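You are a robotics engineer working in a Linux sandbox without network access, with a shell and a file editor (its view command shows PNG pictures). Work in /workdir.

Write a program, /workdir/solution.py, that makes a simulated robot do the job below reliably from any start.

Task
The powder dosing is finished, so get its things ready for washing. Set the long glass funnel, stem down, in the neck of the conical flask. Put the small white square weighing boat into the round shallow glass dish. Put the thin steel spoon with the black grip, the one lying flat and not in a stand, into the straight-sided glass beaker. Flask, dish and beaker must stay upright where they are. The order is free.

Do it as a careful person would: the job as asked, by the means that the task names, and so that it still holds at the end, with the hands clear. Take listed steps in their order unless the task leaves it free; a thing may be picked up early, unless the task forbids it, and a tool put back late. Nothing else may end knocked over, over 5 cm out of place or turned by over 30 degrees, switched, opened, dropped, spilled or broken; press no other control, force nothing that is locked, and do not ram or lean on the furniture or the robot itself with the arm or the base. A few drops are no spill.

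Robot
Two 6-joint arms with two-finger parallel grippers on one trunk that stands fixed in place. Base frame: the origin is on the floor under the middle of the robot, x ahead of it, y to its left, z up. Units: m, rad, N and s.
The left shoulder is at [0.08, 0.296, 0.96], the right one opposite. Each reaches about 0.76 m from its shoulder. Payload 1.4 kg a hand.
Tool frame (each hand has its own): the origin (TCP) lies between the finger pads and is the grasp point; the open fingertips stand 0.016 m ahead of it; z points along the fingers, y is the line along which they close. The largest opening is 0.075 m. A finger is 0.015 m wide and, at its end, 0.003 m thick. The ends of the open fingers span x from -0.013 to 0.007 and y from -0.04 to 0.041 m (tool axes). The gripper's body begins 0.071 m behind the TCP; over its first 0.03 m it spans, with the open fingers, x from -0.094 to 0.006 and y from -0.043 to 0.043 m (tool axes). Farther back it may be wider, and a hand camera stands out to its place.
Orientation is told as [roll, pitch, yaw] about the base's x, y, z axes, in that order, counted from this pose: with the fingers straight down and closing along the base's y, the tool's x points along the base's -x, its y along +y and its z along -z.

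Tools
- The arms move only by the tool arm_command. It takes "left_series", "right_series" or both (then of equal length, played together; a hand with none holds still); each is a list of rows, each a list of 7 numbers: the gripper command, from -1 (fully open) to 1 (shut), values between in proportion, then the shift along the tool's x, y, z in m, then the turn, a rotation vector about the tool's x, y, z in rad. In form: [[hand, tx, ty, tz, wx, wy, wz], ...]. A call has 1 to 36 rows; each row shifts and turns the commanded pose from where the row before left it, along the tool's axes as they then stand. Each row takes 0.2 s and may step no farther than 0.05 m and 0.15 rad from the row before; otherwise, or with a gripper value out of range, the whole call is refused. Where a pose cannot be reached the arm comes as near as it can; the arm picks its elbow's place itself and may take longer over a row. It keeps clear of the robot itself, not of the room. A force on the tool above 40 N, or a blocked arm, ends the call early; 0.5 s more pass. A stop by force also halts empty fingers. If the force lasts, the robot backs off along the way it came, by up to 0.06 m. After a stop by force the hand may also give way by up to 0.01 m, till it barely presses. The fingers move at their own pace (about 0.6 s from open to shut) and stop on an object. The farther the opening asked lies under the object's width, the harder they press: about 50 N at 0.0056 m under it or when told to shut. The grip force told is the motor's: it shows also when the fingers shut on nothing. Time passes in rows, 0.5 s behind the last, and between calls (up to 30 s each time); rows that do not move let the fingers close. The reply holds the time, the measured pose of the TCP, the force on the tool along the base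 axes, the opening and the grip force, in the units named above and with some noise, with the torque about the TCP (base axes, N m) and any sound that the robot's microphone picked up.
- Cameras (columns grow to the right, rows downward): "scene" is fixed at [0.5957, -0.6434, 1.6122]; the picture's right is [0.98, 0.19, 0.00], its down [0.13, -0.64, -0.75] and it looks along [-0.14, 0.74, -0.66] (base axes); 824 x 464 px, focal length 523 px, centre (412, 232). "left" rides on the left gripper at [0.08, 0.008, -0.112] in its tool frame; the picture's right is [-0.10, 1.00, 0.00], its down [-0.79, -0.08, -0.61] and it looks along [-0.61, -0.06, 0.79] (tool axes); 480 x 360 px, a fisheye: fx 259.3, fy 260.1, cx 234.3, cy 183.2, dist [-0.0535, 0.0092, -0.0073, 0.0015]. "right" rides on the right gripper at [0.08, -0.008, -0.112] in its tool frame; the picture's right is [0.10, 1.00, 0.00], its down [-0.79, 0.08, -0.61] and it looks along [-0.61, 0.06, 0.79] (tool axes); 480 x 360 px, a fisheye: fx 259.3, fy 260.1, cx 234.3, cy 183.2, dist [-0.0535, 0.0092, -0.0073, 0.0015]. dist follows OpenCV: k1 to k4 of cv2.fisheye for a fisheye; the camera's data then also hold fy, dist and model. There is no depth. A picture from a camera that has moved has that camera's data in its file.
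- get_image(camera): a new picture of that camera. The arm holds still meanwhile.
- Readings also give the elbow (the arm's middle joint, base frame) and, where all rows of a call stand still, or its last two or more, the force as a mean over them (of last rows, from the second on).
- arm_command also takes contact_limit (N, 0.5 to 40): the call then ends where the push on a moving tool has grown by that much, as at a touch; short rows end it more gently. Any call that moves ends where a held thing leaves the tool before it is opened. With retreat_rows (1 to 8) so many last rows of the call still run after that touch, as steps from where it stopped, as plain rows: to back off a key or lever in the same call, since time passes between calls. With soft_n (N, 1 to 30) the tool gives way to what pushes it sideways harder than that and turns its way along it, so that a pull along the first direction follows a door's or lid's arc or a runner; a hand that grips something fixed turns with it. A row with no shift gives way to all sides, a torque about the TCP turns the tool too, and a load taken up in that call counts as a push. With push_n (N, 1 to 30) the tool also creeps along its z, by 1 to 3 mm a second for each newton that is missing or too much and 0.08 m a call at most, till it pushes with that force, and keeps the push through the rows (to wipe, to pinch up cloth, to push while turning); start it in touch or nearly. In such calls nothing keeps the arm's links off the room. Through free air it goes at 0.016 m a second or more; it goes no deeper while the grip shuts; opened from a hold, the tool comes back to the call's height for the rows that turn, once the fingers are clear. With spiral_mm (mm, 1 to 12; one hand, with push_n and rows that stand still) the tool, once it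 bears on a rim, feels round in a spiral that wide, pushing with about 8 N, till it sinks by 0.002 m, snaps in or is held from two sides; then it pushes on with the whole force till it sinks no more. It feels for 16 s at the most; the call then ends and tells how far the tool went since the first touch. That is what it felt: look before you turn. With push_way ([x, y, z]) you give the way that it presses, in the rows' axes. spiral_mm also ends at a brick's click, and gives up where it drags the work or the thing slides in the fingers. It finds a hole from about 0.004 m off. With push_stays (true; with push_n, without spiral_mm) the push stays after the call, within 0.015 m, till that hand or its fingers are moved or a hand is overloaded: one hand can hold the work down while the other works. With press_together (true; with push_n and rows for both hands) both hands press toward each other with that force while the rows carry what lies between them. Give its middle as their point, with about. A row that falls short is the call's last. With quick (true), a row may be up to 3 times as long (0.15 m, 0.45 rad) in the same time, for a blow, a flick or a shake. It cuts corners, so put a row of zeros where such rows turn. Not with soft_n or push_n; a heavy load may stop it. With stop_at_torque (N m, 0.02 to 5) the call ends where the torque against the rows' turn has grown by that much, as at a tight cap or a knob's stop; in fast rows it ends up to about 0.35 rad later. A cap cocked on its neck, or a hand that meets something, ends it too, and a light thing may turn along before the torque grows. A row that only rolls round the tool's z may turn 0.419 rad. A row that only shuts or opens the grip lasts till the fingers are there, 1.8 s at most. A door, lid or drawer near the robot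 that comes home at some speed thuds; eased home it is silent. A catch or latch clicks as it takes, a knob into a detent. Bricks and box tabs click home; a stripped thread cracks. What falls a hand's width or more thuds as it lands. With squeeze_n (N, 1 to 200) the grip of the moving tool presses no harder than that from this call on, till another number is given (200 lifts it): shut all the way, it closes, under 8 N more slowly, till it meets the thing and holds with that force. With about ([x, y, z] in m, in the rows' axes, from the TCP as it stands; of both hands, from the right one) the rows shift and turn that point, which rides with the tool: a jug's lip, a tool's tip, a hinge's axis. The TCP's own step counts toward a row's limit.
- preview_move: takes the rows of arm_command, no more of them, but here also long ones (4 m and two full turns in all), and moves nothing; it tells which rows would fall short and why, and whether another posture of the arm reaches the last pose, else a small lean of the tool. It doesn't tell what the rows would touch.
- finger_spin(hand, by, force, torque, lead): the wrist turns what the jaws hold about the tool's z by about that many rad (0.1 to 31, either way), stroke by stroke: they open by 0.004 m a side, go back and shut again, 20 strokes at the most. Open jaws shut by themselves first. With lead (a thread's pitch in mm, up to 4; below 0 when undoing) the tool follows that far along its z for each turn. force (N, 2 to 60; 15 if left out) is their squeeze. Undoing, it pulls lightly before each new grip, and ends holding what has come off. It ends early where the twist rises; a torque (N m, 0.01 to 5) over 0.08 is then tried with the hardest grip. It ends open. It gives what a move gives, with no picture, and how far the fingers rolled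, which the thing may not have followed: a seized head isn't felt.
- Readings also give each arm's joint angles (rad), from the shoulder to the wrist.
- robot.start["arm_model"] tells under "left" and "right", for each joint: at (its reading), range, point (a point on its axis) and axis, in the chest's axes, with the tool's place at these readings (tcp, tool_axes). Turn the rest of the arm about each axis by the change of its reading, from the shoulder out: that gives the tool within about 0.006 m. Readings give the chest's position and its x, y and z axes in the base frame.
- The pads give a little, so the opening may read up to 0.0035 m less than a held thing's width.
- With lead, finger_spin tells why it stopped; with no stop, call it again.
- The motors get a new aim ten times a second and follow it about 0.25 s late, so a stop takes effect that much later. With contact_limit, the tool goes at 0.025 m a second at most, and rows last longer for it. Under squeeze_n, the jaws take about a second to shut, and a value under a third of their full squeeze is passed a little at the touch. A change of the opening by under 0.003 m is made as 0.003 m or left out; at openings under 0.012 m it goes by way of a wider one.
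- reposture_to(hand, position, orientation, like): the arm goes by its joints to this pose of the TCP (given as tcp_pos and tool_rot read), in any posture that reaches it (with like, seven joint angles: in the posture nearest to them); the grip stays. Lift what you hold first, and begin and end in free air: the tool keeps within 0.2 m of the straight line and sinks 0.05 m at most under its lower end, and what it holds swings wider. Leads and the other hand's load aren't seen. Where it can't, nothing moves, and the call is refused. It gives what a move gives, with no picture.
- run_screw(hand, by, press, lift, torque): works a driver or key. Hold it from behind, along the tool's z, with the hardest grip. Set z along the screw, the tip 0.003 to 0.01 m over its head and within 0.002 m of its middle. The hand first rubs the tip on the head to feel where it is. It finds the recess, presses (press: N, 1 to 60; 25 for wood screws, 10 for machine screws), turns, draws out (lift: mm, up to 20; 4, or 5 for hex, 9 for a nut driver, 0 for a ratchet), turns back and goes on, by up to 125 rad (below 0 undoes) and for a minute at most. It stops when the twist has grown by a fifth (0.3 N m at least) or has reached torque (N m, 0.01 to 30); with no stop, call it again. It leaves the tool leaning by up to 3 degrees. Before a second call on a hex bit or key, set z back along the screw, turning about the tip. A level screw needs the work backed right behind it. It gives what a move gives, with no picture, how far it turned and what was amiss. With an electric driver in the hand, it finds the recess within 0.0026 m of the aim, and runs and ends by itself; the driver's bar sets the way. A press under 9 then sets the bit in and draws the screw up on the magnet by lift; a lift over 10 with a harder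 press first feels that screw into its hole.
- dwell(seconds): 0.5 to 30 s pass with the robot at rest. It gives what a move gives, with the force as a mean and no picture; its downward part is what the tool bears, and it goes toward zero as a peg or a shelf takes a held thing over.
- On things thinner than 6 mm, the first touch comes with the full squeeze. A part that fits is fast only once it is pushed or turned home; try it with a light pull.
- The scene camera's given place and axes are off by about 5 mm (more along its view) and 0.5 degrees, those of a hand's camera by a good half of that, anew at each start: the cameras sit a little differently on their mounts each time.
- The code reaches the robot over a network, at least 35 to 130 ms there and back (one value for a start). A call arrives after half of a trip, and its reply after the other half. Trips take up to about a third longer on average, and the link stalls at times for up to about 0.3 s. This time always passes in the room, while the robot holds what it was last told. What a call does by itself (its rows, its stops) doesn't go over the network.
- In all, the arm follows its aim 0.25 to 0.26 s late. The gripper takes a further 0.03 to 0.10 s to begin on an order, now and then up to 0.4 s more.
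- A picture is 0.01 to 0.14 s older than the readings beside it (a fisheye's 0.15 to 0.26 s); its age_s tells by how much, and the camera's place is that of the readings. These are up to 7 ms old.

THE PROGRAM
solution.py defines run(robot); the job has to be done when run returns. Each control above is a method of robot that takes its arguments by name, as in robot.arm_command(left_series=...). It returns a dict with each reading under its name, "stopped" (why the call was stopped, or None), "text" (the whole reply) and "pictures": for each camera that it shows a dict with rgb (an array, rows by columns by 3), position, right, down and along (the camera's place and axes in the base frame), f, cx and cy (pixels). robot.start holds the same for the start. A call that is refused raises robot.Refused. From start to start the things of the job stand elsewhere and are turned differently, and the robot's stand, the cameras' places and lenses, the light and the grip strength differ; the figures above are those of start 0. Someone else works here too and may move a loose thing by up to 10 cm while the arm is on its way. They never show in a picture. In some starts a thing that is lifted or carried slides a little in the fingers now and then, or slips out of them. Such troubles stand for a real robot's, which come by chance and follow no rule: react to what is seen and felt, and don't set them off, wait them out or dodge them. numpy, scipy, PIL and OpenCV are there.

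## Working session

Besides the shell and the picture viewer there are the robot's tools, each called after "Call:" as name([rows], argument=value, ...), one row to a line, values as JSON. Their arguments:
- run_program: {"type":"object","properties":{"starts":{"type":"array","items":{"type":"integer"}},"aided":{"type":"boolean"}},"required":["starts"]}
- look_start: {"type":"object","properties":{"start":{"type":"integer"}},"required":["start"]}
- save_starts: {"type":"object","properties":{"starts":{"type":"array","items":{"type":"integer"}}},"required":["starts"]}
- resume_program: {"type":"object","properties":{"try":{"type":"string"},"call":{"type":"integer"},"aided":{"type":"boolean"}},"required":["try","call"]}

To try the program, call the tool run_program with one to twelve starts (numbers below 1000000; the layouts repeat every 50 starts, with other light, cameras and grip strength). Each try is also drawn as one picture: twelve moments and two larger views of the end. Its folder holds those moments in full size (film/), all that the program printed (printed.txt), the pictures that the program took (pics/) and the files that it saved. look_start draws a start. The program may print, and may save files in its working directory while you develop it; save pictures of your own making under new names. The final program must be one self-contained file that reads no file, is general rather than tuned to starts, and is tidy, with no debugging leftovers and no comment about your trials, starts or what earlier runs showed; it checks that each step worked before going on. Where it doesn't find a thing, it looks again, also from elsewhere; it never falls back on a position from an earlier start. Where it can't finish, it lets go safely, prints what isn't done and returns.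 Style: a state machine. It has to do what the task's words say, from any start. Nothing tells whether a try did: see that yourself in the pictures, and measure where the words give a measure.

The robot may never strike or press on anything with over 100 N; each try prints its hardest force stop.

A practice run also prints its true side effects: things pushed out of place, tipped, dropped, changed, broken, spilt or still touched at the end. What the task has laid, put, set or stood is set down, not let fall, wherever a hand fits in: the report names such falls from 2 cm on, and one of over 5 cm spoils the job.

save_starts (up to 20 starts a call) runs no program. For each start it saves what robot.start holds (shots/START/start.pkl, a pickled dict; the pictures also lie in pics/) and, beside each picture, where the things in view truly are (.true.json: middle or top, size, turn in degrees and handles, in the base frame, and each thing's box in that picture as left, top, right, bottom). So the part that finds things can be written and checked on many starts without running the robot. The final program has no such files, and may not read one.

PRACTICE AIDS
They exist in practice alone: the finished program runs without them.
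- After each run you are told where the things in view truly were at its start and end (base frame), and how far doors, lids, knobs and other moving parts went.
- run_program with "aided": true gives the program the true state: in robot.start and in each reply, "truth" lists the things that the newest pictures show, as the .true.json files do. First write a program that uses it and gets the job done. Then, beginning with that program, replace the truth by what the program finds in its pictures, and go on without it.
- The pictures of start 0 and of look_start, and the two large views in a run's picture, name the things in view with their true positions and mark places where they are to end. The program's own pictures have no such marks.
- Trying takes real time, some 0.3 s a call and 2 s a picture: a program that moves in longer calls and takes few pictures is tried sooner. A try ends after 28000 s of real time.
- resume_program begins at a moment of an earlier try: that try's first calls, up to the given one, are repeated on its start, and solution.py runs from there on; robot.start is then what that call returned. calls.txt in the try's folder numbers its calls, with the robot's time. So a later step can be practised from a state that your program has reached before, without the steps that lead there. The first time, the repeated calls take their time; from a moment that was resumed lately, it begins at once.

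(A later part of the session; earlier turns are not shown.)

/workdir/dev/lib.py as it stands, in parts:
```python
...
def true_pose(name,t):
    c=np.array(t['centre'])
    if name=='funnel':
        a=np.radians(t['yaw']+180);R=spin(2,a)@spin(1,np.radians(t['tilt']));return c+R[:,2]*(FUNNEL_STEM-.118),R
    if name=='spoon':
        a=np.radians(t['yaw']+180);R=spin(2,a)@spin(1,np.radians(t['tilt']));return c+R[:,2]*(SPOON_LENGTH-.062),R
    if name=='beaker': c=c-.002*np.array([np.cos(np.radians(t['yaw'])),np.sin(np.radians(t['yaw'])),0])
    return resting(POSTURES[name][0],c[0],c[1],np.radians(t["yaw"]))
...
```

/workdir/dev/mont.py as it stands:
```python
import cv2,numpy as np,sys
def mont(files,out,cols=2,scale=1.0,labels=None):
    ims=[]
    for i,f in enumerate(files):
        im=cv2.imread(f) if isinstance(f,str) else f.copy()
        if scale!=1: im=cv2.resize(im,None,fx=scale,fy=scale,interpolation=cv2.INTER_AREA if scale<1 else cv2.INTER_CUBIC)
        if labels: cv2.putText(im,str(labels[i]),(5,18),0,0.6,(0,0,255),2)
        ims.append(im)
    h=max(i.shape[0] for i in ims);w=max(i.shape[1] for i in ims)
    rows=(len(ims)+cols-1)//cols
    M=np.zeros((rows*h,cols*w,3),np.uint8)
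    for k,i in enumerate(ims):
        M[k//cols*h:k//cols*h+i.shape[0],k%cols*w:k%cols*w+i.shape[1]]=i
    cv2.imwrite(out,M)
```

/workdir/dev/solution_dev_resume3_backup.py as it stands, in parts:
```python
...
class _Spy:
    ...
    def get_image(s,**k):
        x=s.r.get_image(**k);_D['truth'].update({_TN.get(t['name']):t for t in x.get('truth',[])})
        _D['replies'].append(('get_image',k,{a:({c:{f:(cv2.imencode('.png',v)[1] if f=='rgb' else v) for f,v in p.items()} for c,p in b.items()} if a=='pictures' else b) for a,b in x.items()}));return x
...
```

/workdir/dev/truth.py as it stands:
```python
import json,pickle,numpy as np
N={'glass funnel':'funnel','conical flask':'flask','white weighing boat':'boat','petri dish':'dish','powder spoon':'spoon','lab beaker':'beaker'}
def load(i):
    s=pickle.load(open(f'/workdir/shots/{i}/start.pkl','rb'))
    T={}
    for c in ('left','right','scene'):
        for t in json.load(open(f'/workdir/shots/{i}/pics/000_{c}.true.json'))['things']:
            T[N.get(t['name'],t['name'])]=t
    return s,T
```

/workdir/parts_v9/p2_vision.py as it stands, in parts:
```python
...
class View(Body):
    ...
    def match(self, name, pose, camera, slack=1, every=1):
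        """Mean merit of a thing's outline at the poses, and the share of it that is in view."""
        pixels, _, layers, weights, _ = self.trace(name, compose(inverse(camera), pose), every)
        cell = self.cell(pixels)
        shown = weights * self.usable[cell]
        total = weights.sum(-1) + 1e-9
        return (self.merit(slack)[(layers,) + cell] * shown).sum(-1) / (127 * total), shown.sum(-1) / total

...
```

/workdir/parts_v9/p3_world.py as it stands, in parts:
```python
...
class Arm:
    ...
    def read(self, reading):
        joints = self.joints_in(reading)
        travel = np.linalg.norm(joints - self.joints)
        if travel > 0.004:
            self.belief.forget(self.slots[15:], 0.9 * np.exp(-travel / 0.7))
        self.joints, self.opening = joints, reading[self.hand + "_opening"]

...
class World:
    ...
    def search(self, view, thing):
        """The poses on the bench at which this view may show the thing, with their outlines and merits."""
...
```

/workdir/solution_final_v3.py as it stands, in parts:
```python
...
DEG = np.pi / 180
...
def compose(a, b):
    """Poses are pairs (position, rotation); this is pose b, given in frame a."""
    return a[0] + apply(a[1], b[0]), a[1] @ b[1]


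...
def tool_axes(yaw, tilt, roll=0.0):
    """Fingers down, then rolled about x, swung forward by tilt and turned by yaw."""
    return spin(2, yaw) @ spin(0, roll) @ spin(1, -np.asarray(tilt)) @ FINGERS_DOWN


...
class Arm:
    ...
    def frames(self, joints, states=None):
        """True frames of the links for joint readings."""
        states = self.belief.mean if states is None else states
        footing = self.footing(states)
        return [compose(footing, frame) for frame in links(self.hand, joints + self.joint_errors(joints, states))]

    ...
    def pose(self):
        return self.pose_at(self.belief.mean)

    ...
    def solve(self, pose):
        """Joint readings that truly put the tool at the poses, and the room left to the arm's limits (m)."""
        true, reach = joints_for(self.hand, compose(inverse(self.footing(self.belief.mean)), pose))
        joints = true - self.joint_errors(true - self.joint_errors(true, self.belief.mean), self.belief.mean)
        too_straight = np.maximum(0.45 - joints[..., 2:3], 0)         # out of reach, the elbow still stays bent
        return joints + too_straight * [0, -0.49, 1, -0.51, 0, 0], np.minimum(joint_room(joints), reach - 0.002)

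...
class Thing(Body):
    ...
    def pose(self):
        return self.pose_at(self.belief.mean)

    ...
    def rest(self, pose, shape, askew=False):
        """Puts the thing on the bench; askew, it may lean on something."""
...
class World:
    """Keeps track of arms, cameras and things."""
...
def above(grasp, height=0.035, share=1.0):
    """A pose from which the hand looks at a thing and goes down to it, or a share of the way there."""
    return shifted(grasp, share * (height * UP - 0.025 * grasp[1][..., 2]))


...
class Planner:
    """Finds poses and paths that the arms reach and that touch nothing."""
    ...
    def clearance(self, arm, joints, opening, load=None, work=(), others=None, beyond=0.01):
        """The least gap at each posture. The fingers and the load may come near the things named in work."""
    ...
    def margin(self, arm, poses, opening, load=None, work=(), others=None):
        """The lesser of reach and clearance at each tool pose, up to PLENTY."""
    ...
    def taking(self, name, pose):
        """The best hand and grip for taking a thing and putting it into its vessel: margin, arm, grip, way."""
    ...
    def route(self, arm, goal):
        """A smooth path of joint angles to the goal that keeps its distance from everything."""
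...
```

Call:
run_program(starts=[479,487,491,497,549], aided=false)

```text
start 479: the program ran to its end; ended at 227 s after 131 calls; force stops 0; side effects: none; picture: runs/056_start479/film.png
truly, at the start (base frame, m): glass funnel middle [0.495, 0.05, 0.934], turned 180.0 degrees; conical flask middle [0.581, -0.063, 0.982], turned 74.0 degrees; white weighing boat middle [0.527, 0.417, 0.915], turned 51.0 degrees; petri dish middle [0.494, 0.285, 0.917], turned -15.0 degrees; powder spoon middle [0.46, -0.15, 0.924], turned -179.0 degrees; lab beaker middle [0.59, -0.201, 0.957], turned -74.0 degrees; balance power key middle [0.677, 0.295, 0.959], slid to -0.0 (shut 0.0, open 0.002); balance front door middle [0.642, 0.47, 1.099], slid to 0.0 (shut 0.0, open 0.16); balance tare key middle [0.717, 0.295, 0.959], slid to -0.0 (shut 0.0, open 0.002)
truly, at the end (base frame, m): glass funnel middle [0.578, -0.056, 1.032], turned 141.0 degrees; conical flask middle [0.581, -0.063, 0.982], turned 74.0 degrees; white weighing boat middle [0.493, 0.284, 0.919], turned -3.0 degrees; petri dish middle [0.494, 0.285, 0.917], turned -15.0 degrees; powder spoon middle [0.588, -0.206, 0.972], turned -178.0 degrees; lab beaker middle [0.59, -0.201, 0.957], turned -74.0 degrees; balance front door middle [0.642, 0.47, 1.099], slid to 0.0 (shut 0.0, open 0.16); balance power key middle [0.677, 0.295, 0.959], slid to -0.0 (shut 0.0, open 0.002); acrylic cabinet door middle [0.708, -0.332, 1.163], turned to 0.0 degrees (shut 0.0, open 100.0); balance tare key middle [0.717, 0.295, 0.959], slid to -0.0 (shut 0.0, open 0.002)
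truly, parts that move: balance power key slides from 0 (shut) to 2 (open) mm: -0 at the start, -0 to -0 on the way, -0 at the end; balance front door slides from 0 (shut) to 160 (open) mm: 0 at the start, 0 to 0 on the way, 0 at the end; balance tare key slides from 0 (shut) to 2 (open) mm: -0 at the start, -0 to -0 on the way, -0 at the end; acrylic cabinet door turns from 0 (shut) to 100 (open) degrees: 0 at the start, 0 to 0 on the way, 0 at the end; weighing pan slides from 0 (shut) to 3 (open) mm: 0 at the start, 0 to 0 on the way, 0 at the end; balance calibrate key slides from 0 (shut) to 2 (open) mm: -0 at the start, -0 to -0 on the way, -0 at the end; balance print key slides from 0 (shut) to 2 (open) mm: -0 at the start, -0 to -0 on the way, -0 at the end; balance far door slides from 0 (shut) to 160 (open) mm: 0 at the start, 0 to 0 on the way, 0 at the end
Could not bring the hand over the thing: the boat is not there
The boat is in the dish.
The spoon is in the beaker.
The funnel is in the flask.

start 487: the program ran to its end; ended at 209 s after 128 calls; force stops 0; side effects: none; picture: runs/056_start487/film.png
truly, at the start (base frame, m): glass funnel middle [0.495, 0.0, 0.934], turned 180.0 degrees; conical flask middle [0.683, -0.026, 0.982], turned -84.0 degrees; white weighing boat middle [0.537, 0.359, 0.915], turned 112.0 degrees; petri dish middle [0.589, 0.12, 0.917], turned 98.0 degrees; powder spoon middle [0.46, -0.2, 0.924], turned -179.0 degrees; lab beaker middle [0.604, -0.174, 0.957], turned 22.0 degrees; balance front door middle [0.642, 0.42, 1.099], slid to 0.0 (shut 0.0, open 0.16); balance power key middle [0.677, 0.245, 0.959], slid to -0.0 (shut 0.0, open 0.002); balance tare key middle [0.717, 0.245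, 0.959], slid to -0.0 (shut 0.0, open 0.002); analytical balance middle [0.737, 0.392, 1.072], turned -90.0 degrees
truly, at the end (base frame, m): glass funnel middle [0.683, -0.026, 1.029], turned 156.0 degrees; conical flask middle [0.683, -0.026, 0.982], turned -84.0 degrees; white weighing boat middle [0.588, 0.12, 0.919], turned 72.0 degrees; petri dish middle [0.589, 0.12, 0.917], turned 98.0 degrees; powder spoon middle [0.605, -0.175, 0.972], turned -148.0 degrees; lab beaker middle [0.604, -0.174, 0.957], turned 22.0 degrees; balance front door middle [0.642, 0.42, 1.099], slid to 0.0 (shut 0.0, open 0.16); balance power key middle [0.677, 0.245, 0.959], slid to -0.0 (shut 0.0, open 0.002); acrylic cabinet door middle [0.708, -0.382, 1.163], turned to 0.0 degrees (shut 0.0, open 100.0)
truly, parts that move: balance front door slides from 0 (shut) to 160 (open) mm: 0 at the start, 0 to 0 on the way, 0 at the end; balance power key slides from 0 (shut) to 2 (open) mm: -0 at the start, -0 to -0 on the way, -0 at the end; balance tare key slides from 0 (shut) to 2 (open) mm: -0 at the start, -0 to -0 on the way, -0 at the end; acrylic cabinet door turns from 0 (shut) to 100 (open) degrees: 0 at the start, 0 to 0 on the way, 0 at the end; weighing pan slides from 0 (shut) to 3 (open) mm: 0 at the start, 0 to 0 on the way, 0 at the end; balance calibrate key slides from 0 (shut) to 2 (open) mm: -0 at the start, -0 to -0 on the way, -0 at the end; balance print key slides from 0 (shut) to 2 (open) mm: -0 at the start, -0 to -0 on the way, -0 at the end; balance far door slides from 0 (shut) to 160 (open) mm: 0 at the start, 0 to 0 on the way, 0 at the end
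The boat is in the dish.
The spoon is in the beaker.
The funnel is in the flask.

start 491: the program ran to its end; ended at 238 s after 146 calls; force stops 0; side effects: none; picture: runs/056_start491/film.png
truly, at the start (base frame, m): glass funnel middle [0.495, 0.05, 0.934], turned 180.0 degrees; conical flask middle [0.614, -0.188, 0.982], turned 10.0 degrees; white weighing boat middle [0.489, 0.387, 0.915], turned -82.0 degrees; petri dish middle [0.555, 0.221, 0.917], turned 136.0 degrees; powder spoon middle [0.46, -0.15, 0.924], turned -179.0 degrees; lab beaker middle [0.5, -0.281, 0.957], turned 133.0 degrees; balance power key middle [0.677, 0.295, 0.959], slid to -0.0 (shut 0.0, open 0.002); balance front door middle [0.642, 0.47, 1.099], slid to 0.0 (shut 0.0, open 0.16)
truly, at the end (base frame, m): glass funnel middle [0.614, -0.188, 1.029], turned 135.0 degrees; conical flask middle [0.614, -0.188, 0.982], turned 10.0 degrees; white weighing boat middle [0.557, 0.22, 0.919], turned -99.0 degrees; petri dish middle [0.555, 0.221, 0.917], turned 136.0 degrees; powder spoon middle [0.498, -0.286, 0.972], turned -179.0 degrees; lab beaker middle [0.5, -0.281, 0.957], turned 133.0 degrees; balance front door middle [0.642, 0.47, 1.099], slid to 0.0 (shut 0.0, open 0.16); acrylic cabinet door middle [0.708, -0.332, 1.163], turned to 0.0 degrees (shut 0.0, open 100.0)
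truly, parts that move: balance power key slides from 0 (shut) to 2 (open) mm: -0 at the start, -0 to -0 on the way, -0 at the end; balance front door slides from 0 (shut) to 160 (open) mm: 0 at the start, 0 to 0 on the way, 0 at the end; acrylic cabinet door turns from 0 (shut) to 100 (open) degrees: 0 at the start, 0 to 0 on the way, 0 at the end; weighing pan slides from 0 (shut) to 3 (open) mm: 0 at the start, 0 to 0 on the way, 0 at the end; balance far door slides from 0 (shut) to 160 (open) mm: 0 at the start, 0 to 0 on the way, 0 at the end; balance tare key slides from 0 (shut) to 2 (open) mm: -0 at the start, -0 to -0 on the way, -0 at the end; lower acrylic tray slides from 0 (shut) to 170 (open) mm: 0 at the start, 0 to 0 on the way, 0 at the end; middle acrylic tray slides from 0 (shut) to 170 (open) mm: 0 at the start, 0 to 0 on the way, 0 at the end
Could not lift the thing: the left arm stopped: stopped in row 8 (left hand): the held thing left the tool; the commanded pose is now the measured one
The boat is in the dish.
The spoon is in the beaker.
The funnel is in the flask.

start 497: the program ran to its end; ended at 226 s after 131 calls; force stops 0; side effects: none; picture: runs/056_start497/film.png
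truly, at the start (base frame, m): glass funnel middle [0.495, 0.0, 0.934], turned 180.0 degrees; conical flask middle [0.666, -0.1, 0.982], turned 0.0 degrees; white weighing boat middle [0.488, 0.313, 0.915], turned -8.0 degrees; petri dish middle [0.5, 0.116, 0.917], turned 66.0 degrees; powder spoon middle [0.46, -0.2, 0.924], turned -179.0 degrees; lab beaker middle [0.535, -0.323, 0.957], turned -126.0 degrees; balance front door middle [0.642, 0.42, 1.099], slid to 0.0 (shut 0.0, open 0.16); balance power key middle [0.677, 0.245, 0.959], slid to -0.0 (shut 0.0, open 0.002); analytical balance middle [0.737, 0.392, 1.072], turned -90.0 degrees
truly, at the end (base frame, m): glass funnel middle [0.665, -0.1, 1.029], turned 139.0 degrees; conical flask middle [0.666, -0.102, 0.982], turned -1.0 degrees; white weighing boat middle [0.5, 0.115, 0.919], turned -23.0 degrees; petri dish middle [0.5, 0.116, 0.917], turned 66.0 degrees; powder spoon middle [0.532, -0.323, 0.972], turned 178.0 degrees; lab beaker middle [0.535, -0.323, 0.957], turned -126.0 degrees; balance front door middle [0.642, 0.42, 1.099], slid to 0.0 (shut 0.0, open 0.16); acrylic cabinet door middle [0.708, -0.382, 1.163], turned to 0.0 degrees (shut 0.0, open 100.0)
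truly, parts that move: balance front door slides from 0 (shut) to 160 (open) mm: 0 at the start, 0 to 0 on the way, 0 at the end; balance power key slides from 0 (shut) to 2 (open) mm: -0 at the start, -0 to -0 on the way, -0 at the end; acrylic cabinet door turns from 0 (shut) to 100 (open) degrees: 0 at the start, 0 to 0 on the way, 0 at the end; weighing pan slides from 0 (shut) to 3 (open) mm: 0 at the start, 0 to 0 on the way, 0 at the end; balance far door slides from 0 (shut) to 160 (open) mm: 0 at the start, 0 to 0 on the way, 0 at the end; balance tare key slides from 0 (shut) to 2 (open) mm: -0 at the start, -0 to -0 on the way, -0 at the end; balance calibrate key slides from 0 (shut) to 2 (open) mm: -0 at the start, -0 to -0 on the way, -0 at the end; lower acrylic tray slides from 0 (shut) to 170 (open) mm: 0 at the start, 0 to 0 on the way, 0 at the end
The boat is in the dish.
The spoon is in the beaker.
The funnel is in the flask.

start 549: the program ran to its end; ended at 791 s after 408 calls; force stops 0; side effects: beaker was pushed out of place; picture: runs/056_start549/film.png
truly, at the start (base frame, m): glass funnel middle [0.495, 0.05, 0.934], turned 180.0 degrees; conical flask middle [0.623, -0.121, 0.982], turned 178.0 degrees; white weighing boat middle [0.496, 0.191, 0.915], turned 89.0 degrees; petri dish middle [0.656, 0.153, 0.917], turned 91.0 degrees; powder spoon middle [0.46, -0.15, 0.924], turned -179.0 degrees; lab beaker middle [0.535, -0.241, 0.957], turned -124.0 degrees; balance power key middle [0.677, 0.295, 0.959], slid to -0.0 (shut 0.0, open 0.002); balance front door middle [0.642, 0.47, 1.099], slid to 0.0 (shut 0.0, open 0.16)
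truly, at the end (base frame, m): glass funnel middle [0.623, -0.119, 1.029], turned 142.0 degrees; conical flask middle [0.624, -0.12, 0.982], turned 178.0 degrees; white weighing boat middle [0.656, 0.155, 0.919], turned 76.0 degrees; petri dish middle [0.656, 0.153, 0.917], turned 91.0 degrees; powder spoon middle [0.444, -0.346, 0.924], turned 122.0 degrees; lab beaker middle [0.523, -0.18, 0.943], turned 105.0 degrees; balance front door middle [0.642, 0.47, 1.099], slid to 0.0 (shut 0.0, open 0.16); acrylic cabinet door middle [0.708, -0.332, 1.163], turned to 0.0 degrees (shut 0.0, open 100.0)
truly, parts that move: balance power key slides from 0 (shut) to 2 (open) mm: -0 at the start, -0 to -0 on the way, -0 at the end; balance front door slides from 0 (shut) to 160 (open) mm: 0 at the start, 0 to 0 on the way, 0 at the end; acrylic cabinet door turns from 0 (shut) to 100 (open) degrees: 0 at the start, 0 to 0 on the way, 0 at the end; weighing pan slides from 0 (shut) to 3 (open) mm: 0 at the start, 0 to 0 on the way, 0 at the end; balance far door slides from 0 (shut) to 160 (open) mm: 0 at the start, 0 to 0 on the way, 0 at the end; balance tare key slides from 0 (shut) to 2 (open) mm: -0 at the start, -0 to -0 on the way, -0 at the end; balance calibrate key slides from 0 (shut) to 2 (open) mm: -0 at the start, -0 to -0 on the way, -0 at the end; balance print key slides from 0 (shut) to 2 (open) mm: -0 at the start, -0 to -0 on the way, -0 at the end
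Could not take hold of the thing: the right arm is held up
Could not line the thing up with the vessel's mouth: the beaker does not show
Could not line the thing up with the vessel's mouth: the beaker does not show
Could not line the thing up with the vessel's mouth: the beaker does not show
Could not line the thing up with the vessel's mouth: the beaker does not show
Could not line the thing up with the vessel's mouth: the beaker does not show
Could not line the thing up with the vessel's mouth: the beaker does not show
Could not line the thing up with the vessel's mouth: the beaker does not show
Could not line the thing up with the vessel's mouth: the beaker does not show
Could not line the thing up with the vessel's mouth: the beaker does not show
Could not line the thing up with the vessel's mouth: the beaker does not show
Could not line the thing up with the vessel's mouth: the beaker does not show
Could not line the thing up with the vessel's mouth: the beaker does not show
Could not line the thing up with the vessel's mouth: the beaker does not show
Could not pick the next thing, the hand and the grip: no way to take the spoon as things show
Could not pick the next thing, the hand and the grip: no way to take the spoon as things show
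The boat is in the dish.
NOT DONE: the spoon has not been seen in the beaker.
The funnel is in the flask.
```

View /workdir/runs/055_start461/film.png

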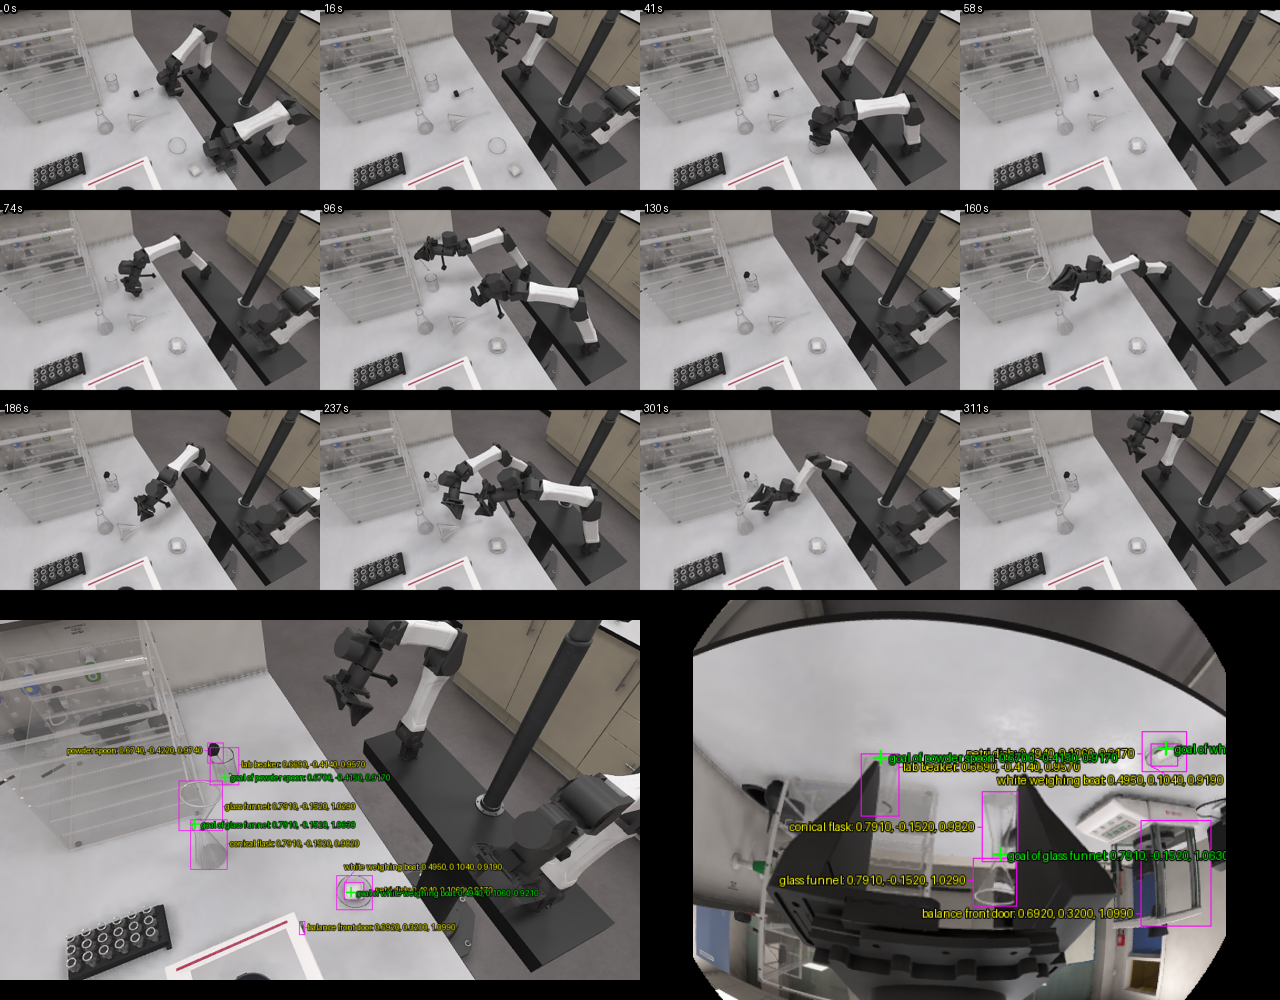

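View /workdir/runs/055_start521/film.png

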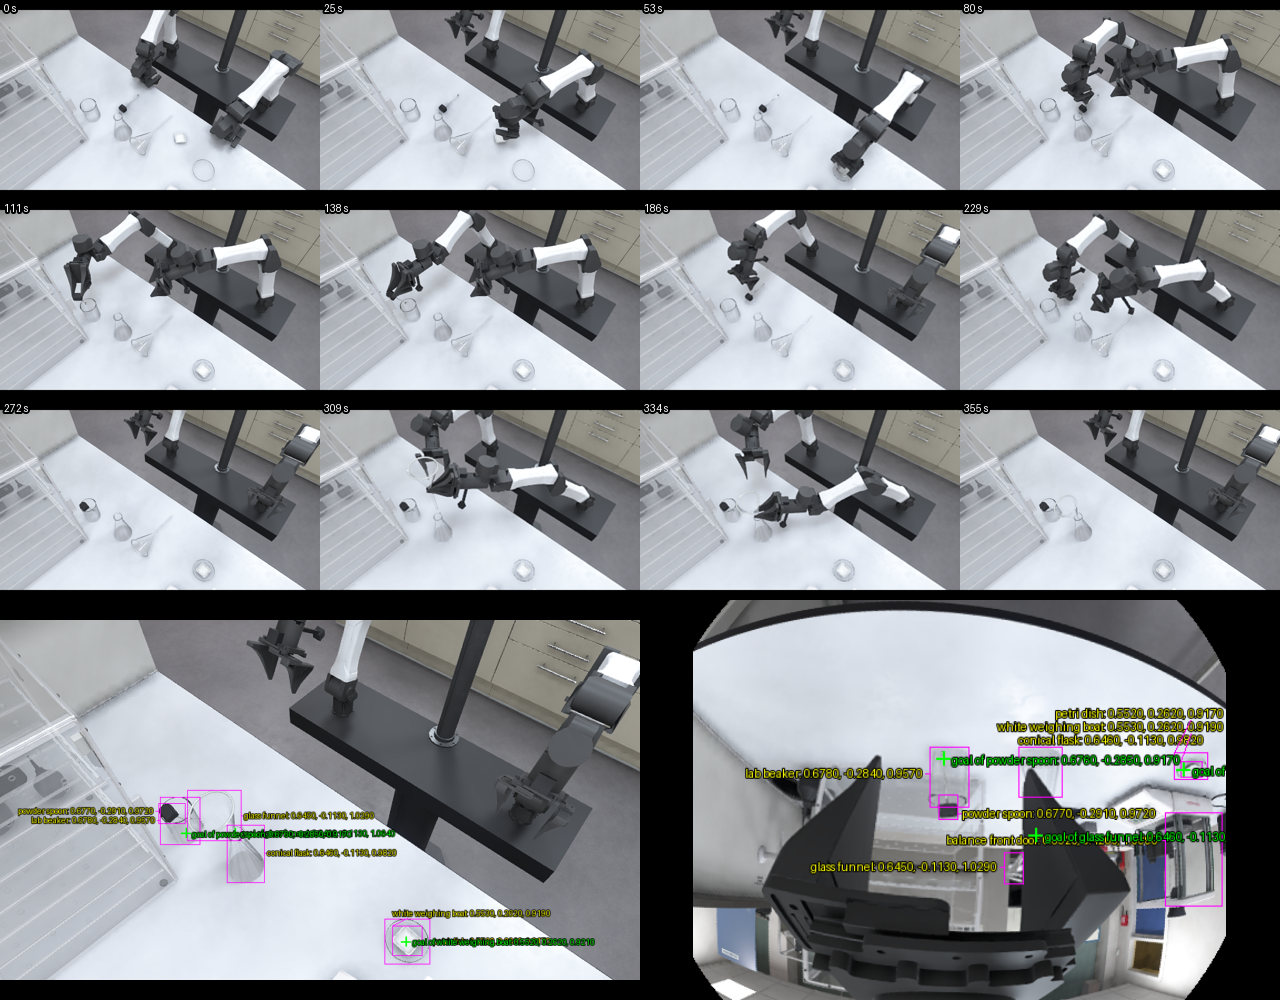

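View /workdir/runs/056_start549/film.png

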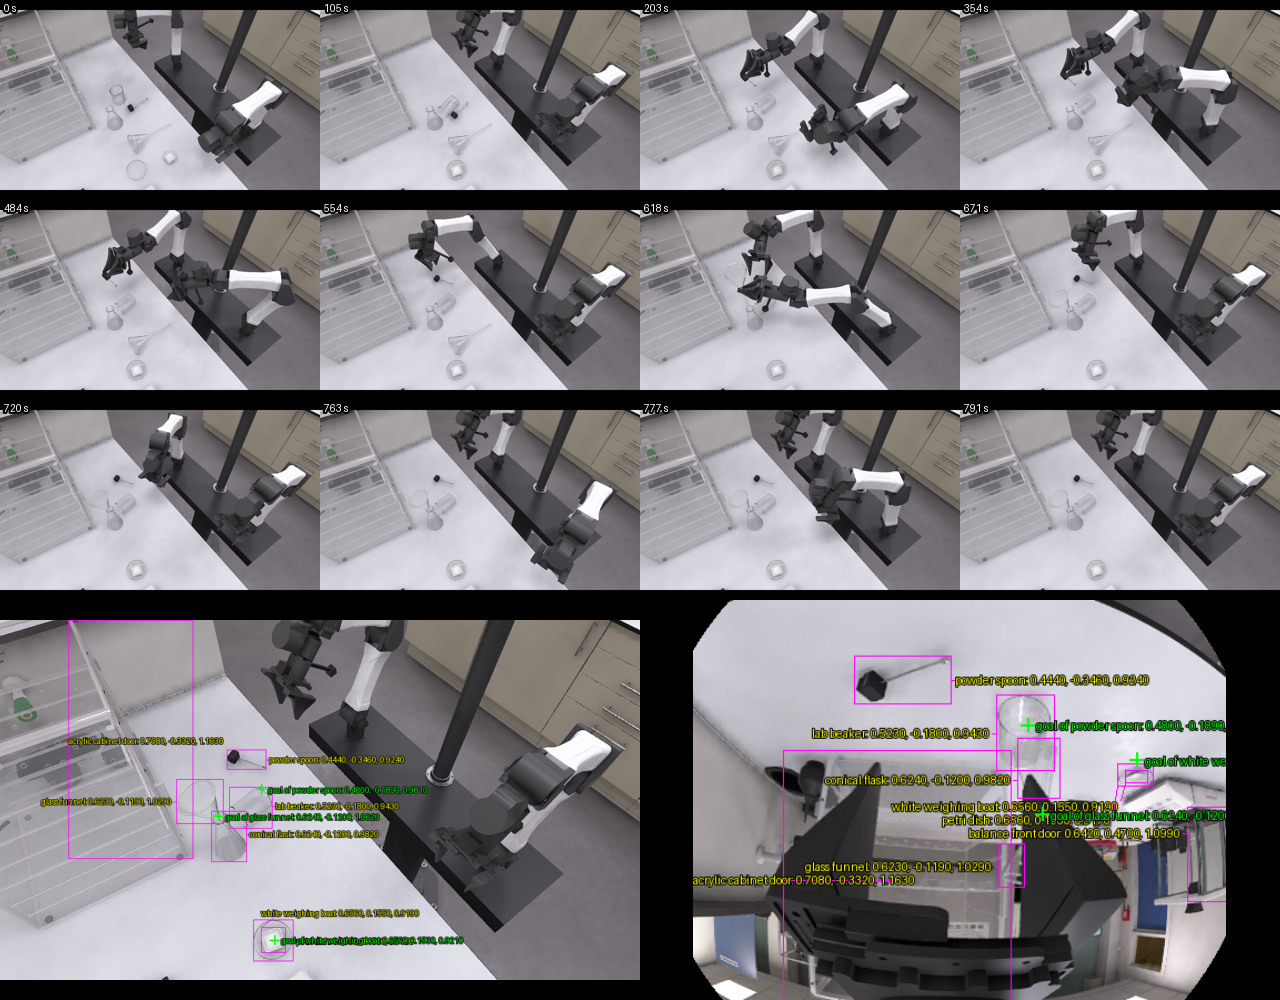

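```bash
cd /workdir; ls runs/056_start549/pics | grep png | head -60 | tr '\n' ' '; echo; sed -n 30,85p runs/056_start549/calls.txt | cut -c1-150
```

```text
000_left.png 000_right.png 000_scene.png 004_scene.png 005_left.png 006_right.png 007_scene.png 009_scene.png 010_left.png 013_scene.png 014_left.png 016_left.png 019_left.png 028_scene.png 029_left.png 032_scene.png 033_left.png 035_left.png 041_scene.png 042_left.png 046_scene.png 049_left.png 053_scene.png 054_right.png 056_right.png 057_right.png 059_scene.png 060_right.png 071_scene.png 072_left.png 073_right.png 074_scene.png 077_left.png 079_scene.png 080_right.png 083_scene.png 084_right.png 086_right.png 088_right.png 097_left.png 098_scene.png 099_right.png 100_left.png 101_scene.png 102_right.png 108_left.png 109_scene.png 110_right.png 111_left.png 112_scene.png 113_right.png 119_left.png 120_scene.png 121_right.png 122_left.png 123_scene.png 124_right.png 130_left.png 131_scene.png 132_right.png 
30 45.0 s arm_command
31 45.1 s get_image
32 47.0 s arm_command
33 48.3 s arm_command
34 49.7 s arm_command
35 52.5 s arm_command
36 52.5 s get_image
37 52.6 s get_image
38 58.5 s arm_command
39 59.7 s arm_command
40 60.4 s get_image
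41 66.3 s arm_command
42 66.4 s get_image
43 67.8 s arm_command
44 72.5 s arm_command
45 72.5 s get_image
46 72.6 s get_image
47 76.4 s arm_command
48 76.4 s get_image
49 77.6 s get_image
50 78.7 s get_image
51 78.8 s get_image
52 83.0 s arm_command
53 84.8 s arm_command
54 85.7 s arm_command
55 88.3 s arm_command
56 93.0 s arm_command
57 97.3 s arm_command
58 98.4 s arm_command
59 98.5 s get_image
60 98.5 s get_image
61 98.6 s get_image
62 105.2 s get_image
63 111.3 s arm_command
64 111.4 s get_image
65 115.8 s arm_command
66 115.9 s get_image
67 115.9 s get_image
68 118.5 s arm_command
69 120.2 s arm_command
70 120.2 s get_image
71 120.3 s get_image
72 123.5 s arm_command
73 123.5 s get_image
74 126.0 s arm_command
75 126.0 s get_image
76 127.9 s arm_command
77 129.3 s arm_command
78 130.6 s arm_command
79 133.8 s arm_command
80 136.2 s arm_command
81 142.1 s arm_command
82 142.1 s get_image
83 142.1 s get_image
84 142.2 s get_image
85 144.1 s get_image
```

```bash
cd /workdir/dev; python - <<'EOF'
import cv2,numpy as np,glob,json
d='/workdir/runs/056_start549/pics/'
ims=[]
for n in ('049_left','054_right','056_right','057_right','060_right','073_right'):
    ims.append(cv2.imread(d+n+'.png')); print(n,json.load(open(d+n+'.json'))['position'],json.load(open(d+n+'.json'))['along'])
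sc=[cv2.resize(cv2.imread(d+n+'.png')[40:340,150:550],(480,360)) for n in ('053_scene','059_scene','071_scene')]
cv2.imwrite('z.png',np.vstack([np.hstack(ims[:3]),np.hstack(ims[3:]),np.hstack(sc)]))
EOF
```

```text
049_left [0.3498, 0.1415, 1.0613] [0.3616, -0.8987, 0.2481]
054_right [0.3857, -0.1373, 1.0719] [0.9019, -0.0583, -0.4279]
056_right [0.3837, -0.1289, 1.0397] [0.8996, -0.0644, -0.4319]
057_right [0.3837, -0.1289, 1.0397] [0.8996, -0.0644, -0.4318]
060_right [0.3837, -0.1289, 1.0397] [0.8997, -0.0643, -0.4318]
073_right [0.1764, -0.3041, 1.1708] [0.9633, 0.0665, -0.2601]
```

View /workdir/dev/z.png

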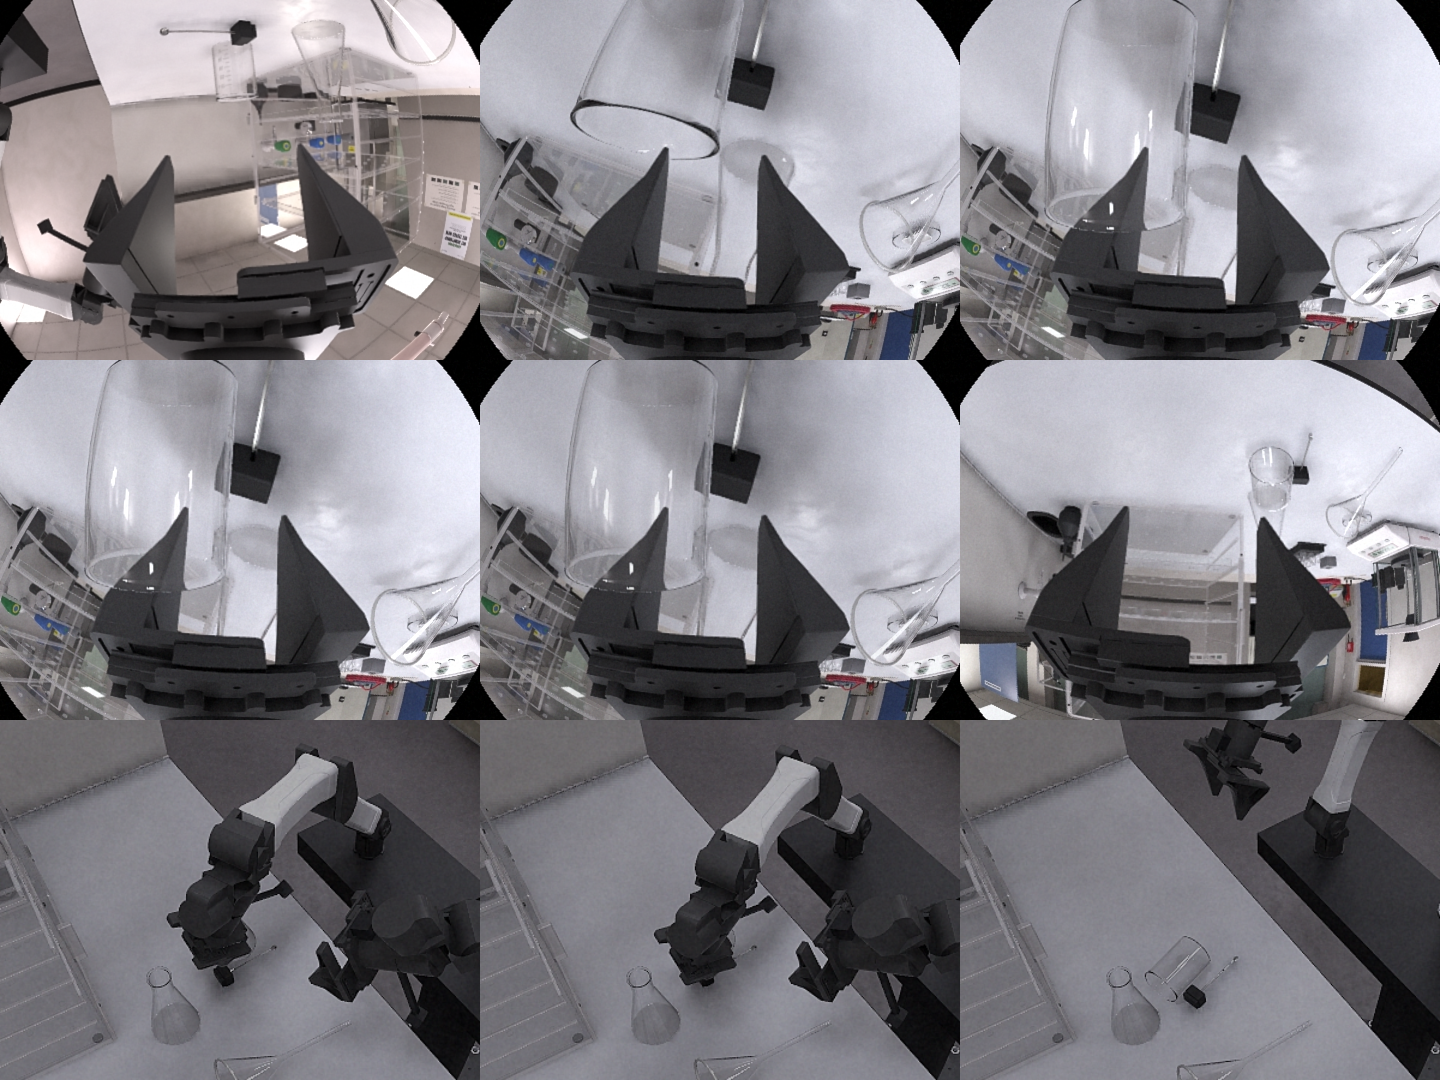

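```bash
cd /workdir; cat > solution.py <<'EOF'
def run(robot):
    print(robot.start["text"][:900])
    for camera in ("left", "right", "scene"):
        for t in robot.get_image(camera=camera).get("truth", []):
            if t["name"] in ("lab beaker", "powder spoon"):
                print(camera, t)
EOF
cd dev; python - <<'EOF'
import glob,re,collections
C=collections.Counter();ex=[]
for f in sorted(glob.glob('/workdir/runs/0[34]*/log.txt')):
    L=open(f).read().split('\n');st='';views=[];thing=None
    for l in L:
        m=re.match(r'(boat|spoon|funnel) (-?[\d.]+|-inf) (left|right)',l)
        if m: thing=m.group(1)
        if l.startswith('== '):
            if st=='APPROACH' and 'GRASP' in l and len(views)>=2:
                for k in('bea','fla'):
                    s=[]
                    for v in views[-2:]:
                        m=re.search(k+r' (\S+)',v)
                        if m:
                            for e in m.group(1).split(','):
                                mm=re.fullmatch(r'(-?\d*\.\d+)(\((\d*\.\d)\))?',e)
                                if mm: s.append((float(mm.group(1)),float(mm.group(3) or 1)))
                    r='seen' if any(a>=.22 for a,b in s) else 'missed' if any(b>.5 for a,b in s) else 'hidden'
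                    C[thing,k,r]+=1
                    if r=='missed': ex.append((f.split('/')[-2],thing,k,views[-2][:70],views[-1][:70]))
            st=l.split()[1];views=[]
        elif re.match(r'v\d',l): views.append(l)
for k in sorted(C): print(k,C[k])
for e in ex: print(e)
EOF
```

```text
('boat', 'bea', 'seen') 86
('boat', 'fla', 'seen') 86
('funnel', 'bea', 'hidden') 6
('funnel', 'bea', 'seen') 83
('funnel', 'fla', 'hidden') 4
('funnel', 'fla', 'seen') 85
('spoon', 'bea', 'hidden') 1
('spoon', 'bea', 'seen') 82
('spoon', 'fla', 'hidden') 3
('spoon', 'fla', 'seen') 80
```

Call:
resume_program(try="056_start549", call=44, aided=true)

```text
start 549: the program ran to its end; ended at 73 s after 3 calls; force stops 0; side effects: beaker was pushed out of place; beaker is still touched; picture: runs/057_start549/film.png
truly, at the start (base frame, m): glass funnel middle [0.495, 0.05, 0.934], turned 180.0 degrees; conical flask middle [0.623, -0.121, 0.982], turned 178.0 degrees; white weighing boat middle [0.496, 0.191, 0.915], turned 89.0 degrees; petri dish middle [0.656, 0.153, 0.917], turned 91.0 degrees; powder spoon middle [0.46, -0.15, 0.924], turned -179.0 degrees; lab beaker middle [0.535, -0.241, 0.957], turned -124.0 degrees; balance power key middle [0.677, 0.295, 0.959], slid to -0.0 (shut 0.0, open 0.002); balance front door middle [0.642, 0.47, 1.099], slid to 0.0 (shut 0.0, open 0.16)
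truly, at the end (base frame, m): glass funnel middle [0.495, 0.05, 0.934], turned 180.0 degrees; conical flask middle [0.623, -0.121, 0.982], turned 178.0 degrees; white weighing boat middle [0.656, 0.155, 0.919], turned 76.0 degrees; petri dish middle [0.656, 0.153, 0.917], turned 91.0 degrees; powder spoon middle [0.46, -0.15, 0.924], turned -179.0 degrees; lab beaker middle [0.469, -0.192, 0.965], turned -173.0 degrees; acrylic cabinet door middle [0.708, -0.332, 1.163], turned to 0.0 degrees (shut 0.0, open 100.0); balance power key middle [0.677, 0.295, 0.959], slid to -0.0 (shut 0.0, open 0.002); lower acrylic tray middle [0.884, -0.346, 1.039], slid to 0.0 (shut 0.0, open 0.17); balance tare key middle [0.717, 0.295, 0.959], slid to -0.0 (shut 0.0, open 0.002)
truly, parts that move: balance power key slides from 0 (shut) to 2 (open) mm: -0 at the start, -0 to -0 on the way, -0 at the end; balance front door slides from 0 (shut) to 160 (open) mm: 0 at the start, 0 to 0 on the way, 0 at the end; acrylic cabinet door turns from 0 (shut) to 100 (open) degrees: 0 at the start, 0 to 0 on the way, 0 at the end; weighing pan slides from 0 (shut) to 3 (open) mm: 0 at the start, 0 to 0 on the way, 0 at the end; balance far door slides from 0 (shut) to 160 (open) mm: 0 at the start, 0 to 0 on the way, 0 at the end; lower acrylic tray slides from 0 (shut) to 170 (open) mm: 0 at the start, 0 to 0 on the way, 0 at the end; balance tare key slides from 0 (shut) to 2 (open) mm: -0 at the start, -0 to -0 on the way, -0 at the end
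t: 72.5
left_tcp_pos: [0.4001, 0.0172, 1.0908]
left_tool_rot: [0.046, -1.166, -1.164]
left_force: [-1.1, 1.3, 1.2]
left_mean force: [-0.78, 1.08, 0.76]
left_torque: [0.03, 0.1, 0.08]
left_opening: 0.0745
left_finger_force: 0.1
left_joint angles: [0.524, -0.056, 0.0, 1.841, 0.262, 1.031, -0.278]
left_elbow: [0.064, 0.297, 1.224]
right_tcp_pos: [0.5076, -0.1458, 1.0088]
right_tool_rot: [-0.223, -0.466, 0.065]
right_force: [-3.0, -2.3, -1.4]
right_mean force: [-3.43, -2.33, -0.99]
right_torque: [0.0, 0.05, 0.05]
right_opening: 0.0521
right_finger_force: 0.1
right_joint angles: [0.429, 0.684, 0.0, 0.813, 1.281, 1.943, 0.349]
right_elbow: [0.2299, -0.2221, 1.1651]
right joints allow a turn about the tool's z of: [1.745, -2.443]
chest position: [0.0001, 0.0001, 0.96]
chest axes: [[1.0, 0.0, 0.0], [0.0, 1.0, 0.0], [0.0, 0.0, 1.0]]
left {'name': 'powder spoon', 'centre': [0.46, -0.15, 0.924], 'size': [0.028, 0.032, 0.124], 'yaw': -179.0, 'tilt': 90, 'foot_top_z': [0.91, 0.938]}
left {'name': 'lab beaker', 'centre': [0.469, -0.192, 0.965], 'size': [0.075, 0.071, 0.095], 'yaw': -173.0, 'tilt': 21, 'foot_top_z': [0.905, 1.025]}
right {'name': 'powder spoon', 'centre': [0.46, -0.15, 0.924], 'size': [0.028, 0.032, 0.124], 'yaw': -179.0, 'tilt': 90, 'foot_top_z': [0.91, 0.938]}
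right {'name': 'lab beaker', 'centre': [0.469, -0.192, 0.965], 'size': [0.075, 0.071, 0.095], 'yaw': -173.0, 'tilt': 21, 'foot_top_z': [0.905, 1.025]}
scene {'name': 'powder spoon', 'centre': [0.46, -0.15, 0.924], 'size': [0.028, 0.032, 0.124], 'yaw': -179.0, 'tilt': 90, 'foot_top_z': [0.91, 0.938]}
scene {'name': 'lab beaker', 'centre': [0.469, -0.192, 0.965], 'size': [0.075, 0.071, 0.095], 'yaw': -173.0, 'tilt': 21, 'foot_top_z': [0.905, 1.025]}
```

View /workdir/runs/057_start549/film.png

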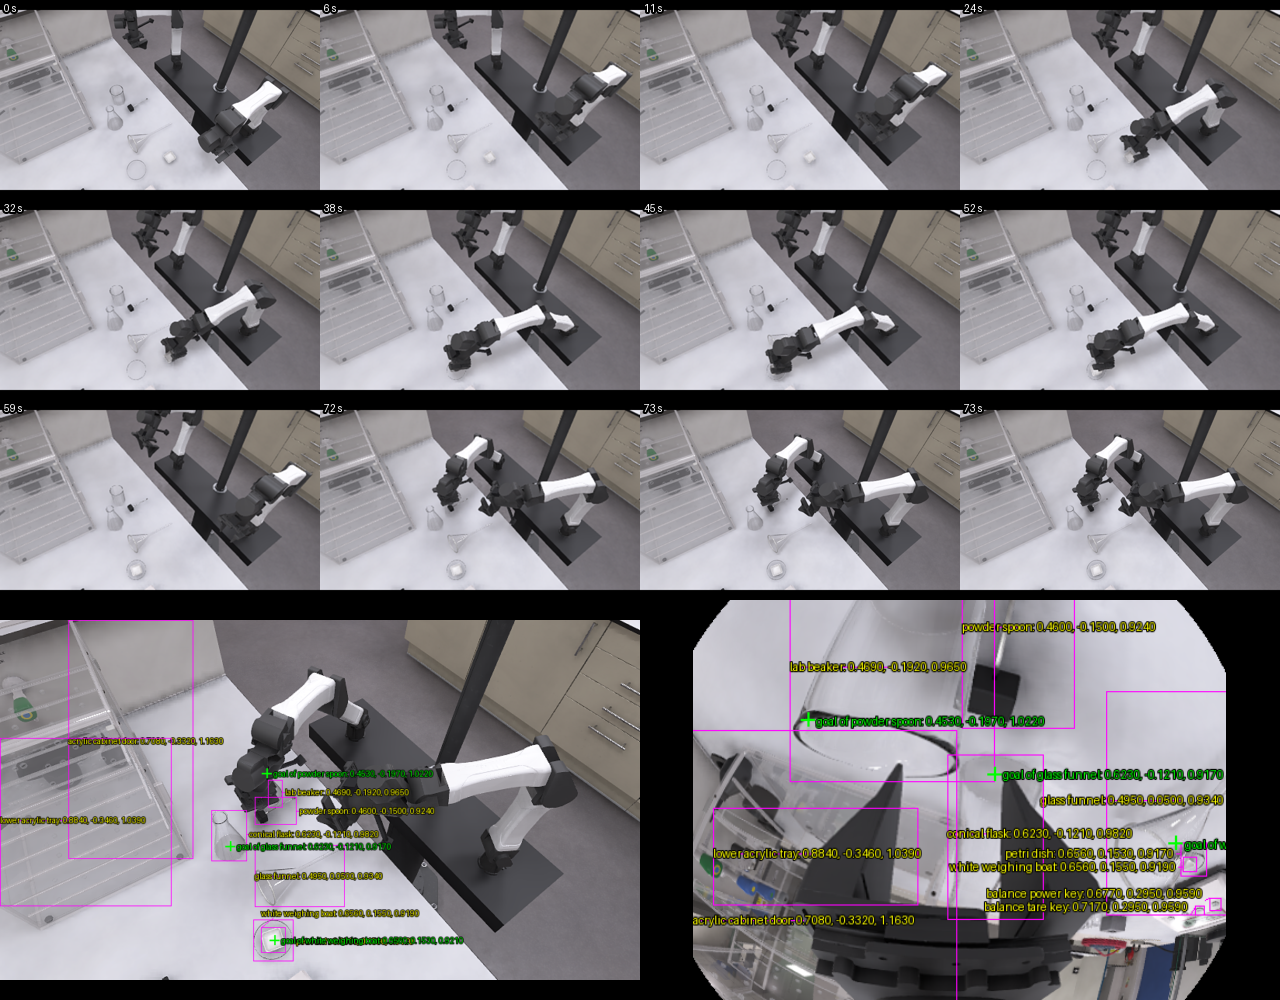

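```bash
cd /workdir; cp solution_final_v3.py solution.py; ls runs/057_start549/film; cd dev; cat > t63.py <<'EOF'
"""the approach path to the spoon on layout 49"""
from lib import *
start,T=load(49)
W=World(type('r',(),{'start':start}));P=Planner(W)
for n,t in W.things.items(): t.rest(true_pose(n,T[n]),n)
m,arm,grip,way=P.taking('spoon',W.things['spoon'].pose());print(m,arm.hand)
arm.joints=arm.solve((np.array([0.3,-0.3,1.12]),tool_axes(0.0,35*DEG)))[0];arm.opening=.052
o=W.arms['left'];o.joints=np.array([-.524,-.056,1.841,.262,-(1.031-np.pi/2),.278])
g=compose(W.things['spoon'].pose(),grip)
for h in(.09,.07,.05,.035): print(h,P.margin(arm,above(g,h),.052),arm.solve(above(g,h))[1])
for seed in range(6):
    W.rng=np.random.default_rng(seed)
    path=P.route(arm,arm.solve(above(g))[0]);p=arm.frames(path)[3][0]
    print(seed,(p[::5]*1000).round(0).tolist(),(1000*P.clearance(arm,path,.052)[::5]).round(0))
EOF
python t63.py
```

```text
00_0s.png
01_6s.png
02_11s.png
03_24s.png
04_32s.png
05_38s.png
06_45s.png
07_52s.png
08_59s.png
09_72s.png
10_73s.png
11_73s.png
0.01448434777851987 right
0.09 -0.02244498061731044 -0.02244498061731044
0.07 -0.022286469415728965 -0.022286469415728965
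0.05 0.006220801733483829 0.006220801733483829
0.035 0.01448434777851987 0.01448434777851987
0 [[300.0, -300.0, 1120.0], [331.0, -284.0, 1115.0], [396.0, -247.0, 1109.0], [438.0, -203.0, 1092.0], [453.0, -168.0, 1052.0], [457.0, -152.0, 1010.0], [505.0, -139.0, 995.0]] [75. 80. 78. 73. 58. 50. 32.]
1 [[300.0, -300.0, 1120.0], [300.0, -283.0, 1210.0], [317.0, -251.0, 1234.0], [372.0, -201.0, 1218.0], [416.0, -148.0, 1129.0], [439.0, -127.0, 1039.0], [505.0, -139.0, 995.0]] [75. 76. 79. 80. 75. 57. 32.]
2 [[300.0, -300.0, 1120.0], [310.0, -289.0, 1090.0], [365.0, -259.0, 1081.0], [408.0, -217.0, 1072.0], [438.0, -175.0, 1059.0], [452.0, -151.0, 1026.0], [505.0, -139.0, 995.0]] [75. 80. 79. 75. 69. 56. 32.]
3 [[300.0, -300.0, 1120.0], [346.0, -292.0, 1186.0], [392.0, -260.0, 1208.0], [429.0, -213.0, 1145.0], [448.0, -168.0, 1071.0], [463.0, -142.0, 1013.0], [505.0, -139.0, 995.0]] [75. 79. 80. 76. 69. 53. 32.]
4 [[300.0, -300.0, 1120.0], [350.0, -268.0, 1200.0], [388.0, -226.0, 1215.0], [422.0, -180.0, 1179.0], [443.0, -145.0, 1101.0], [462.0, -130.0, 1031.0], [505.0, -139.0, 995.0]] [75. 79. 80. 78. 72. 64. 32.]
5 [[300.0, -300.0, 1120.0], [329.0, -278.0, 1148.0], [389.0, -241.0, 1154.0], [432.0, -200.0, 1131.0], [448.0, -170.0, 1068.0], [469.0, -148.0, 1017.0], [505.0, -139.0, 995.0]] [75. 80. 79. 75. 69. 44. 32.]
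```

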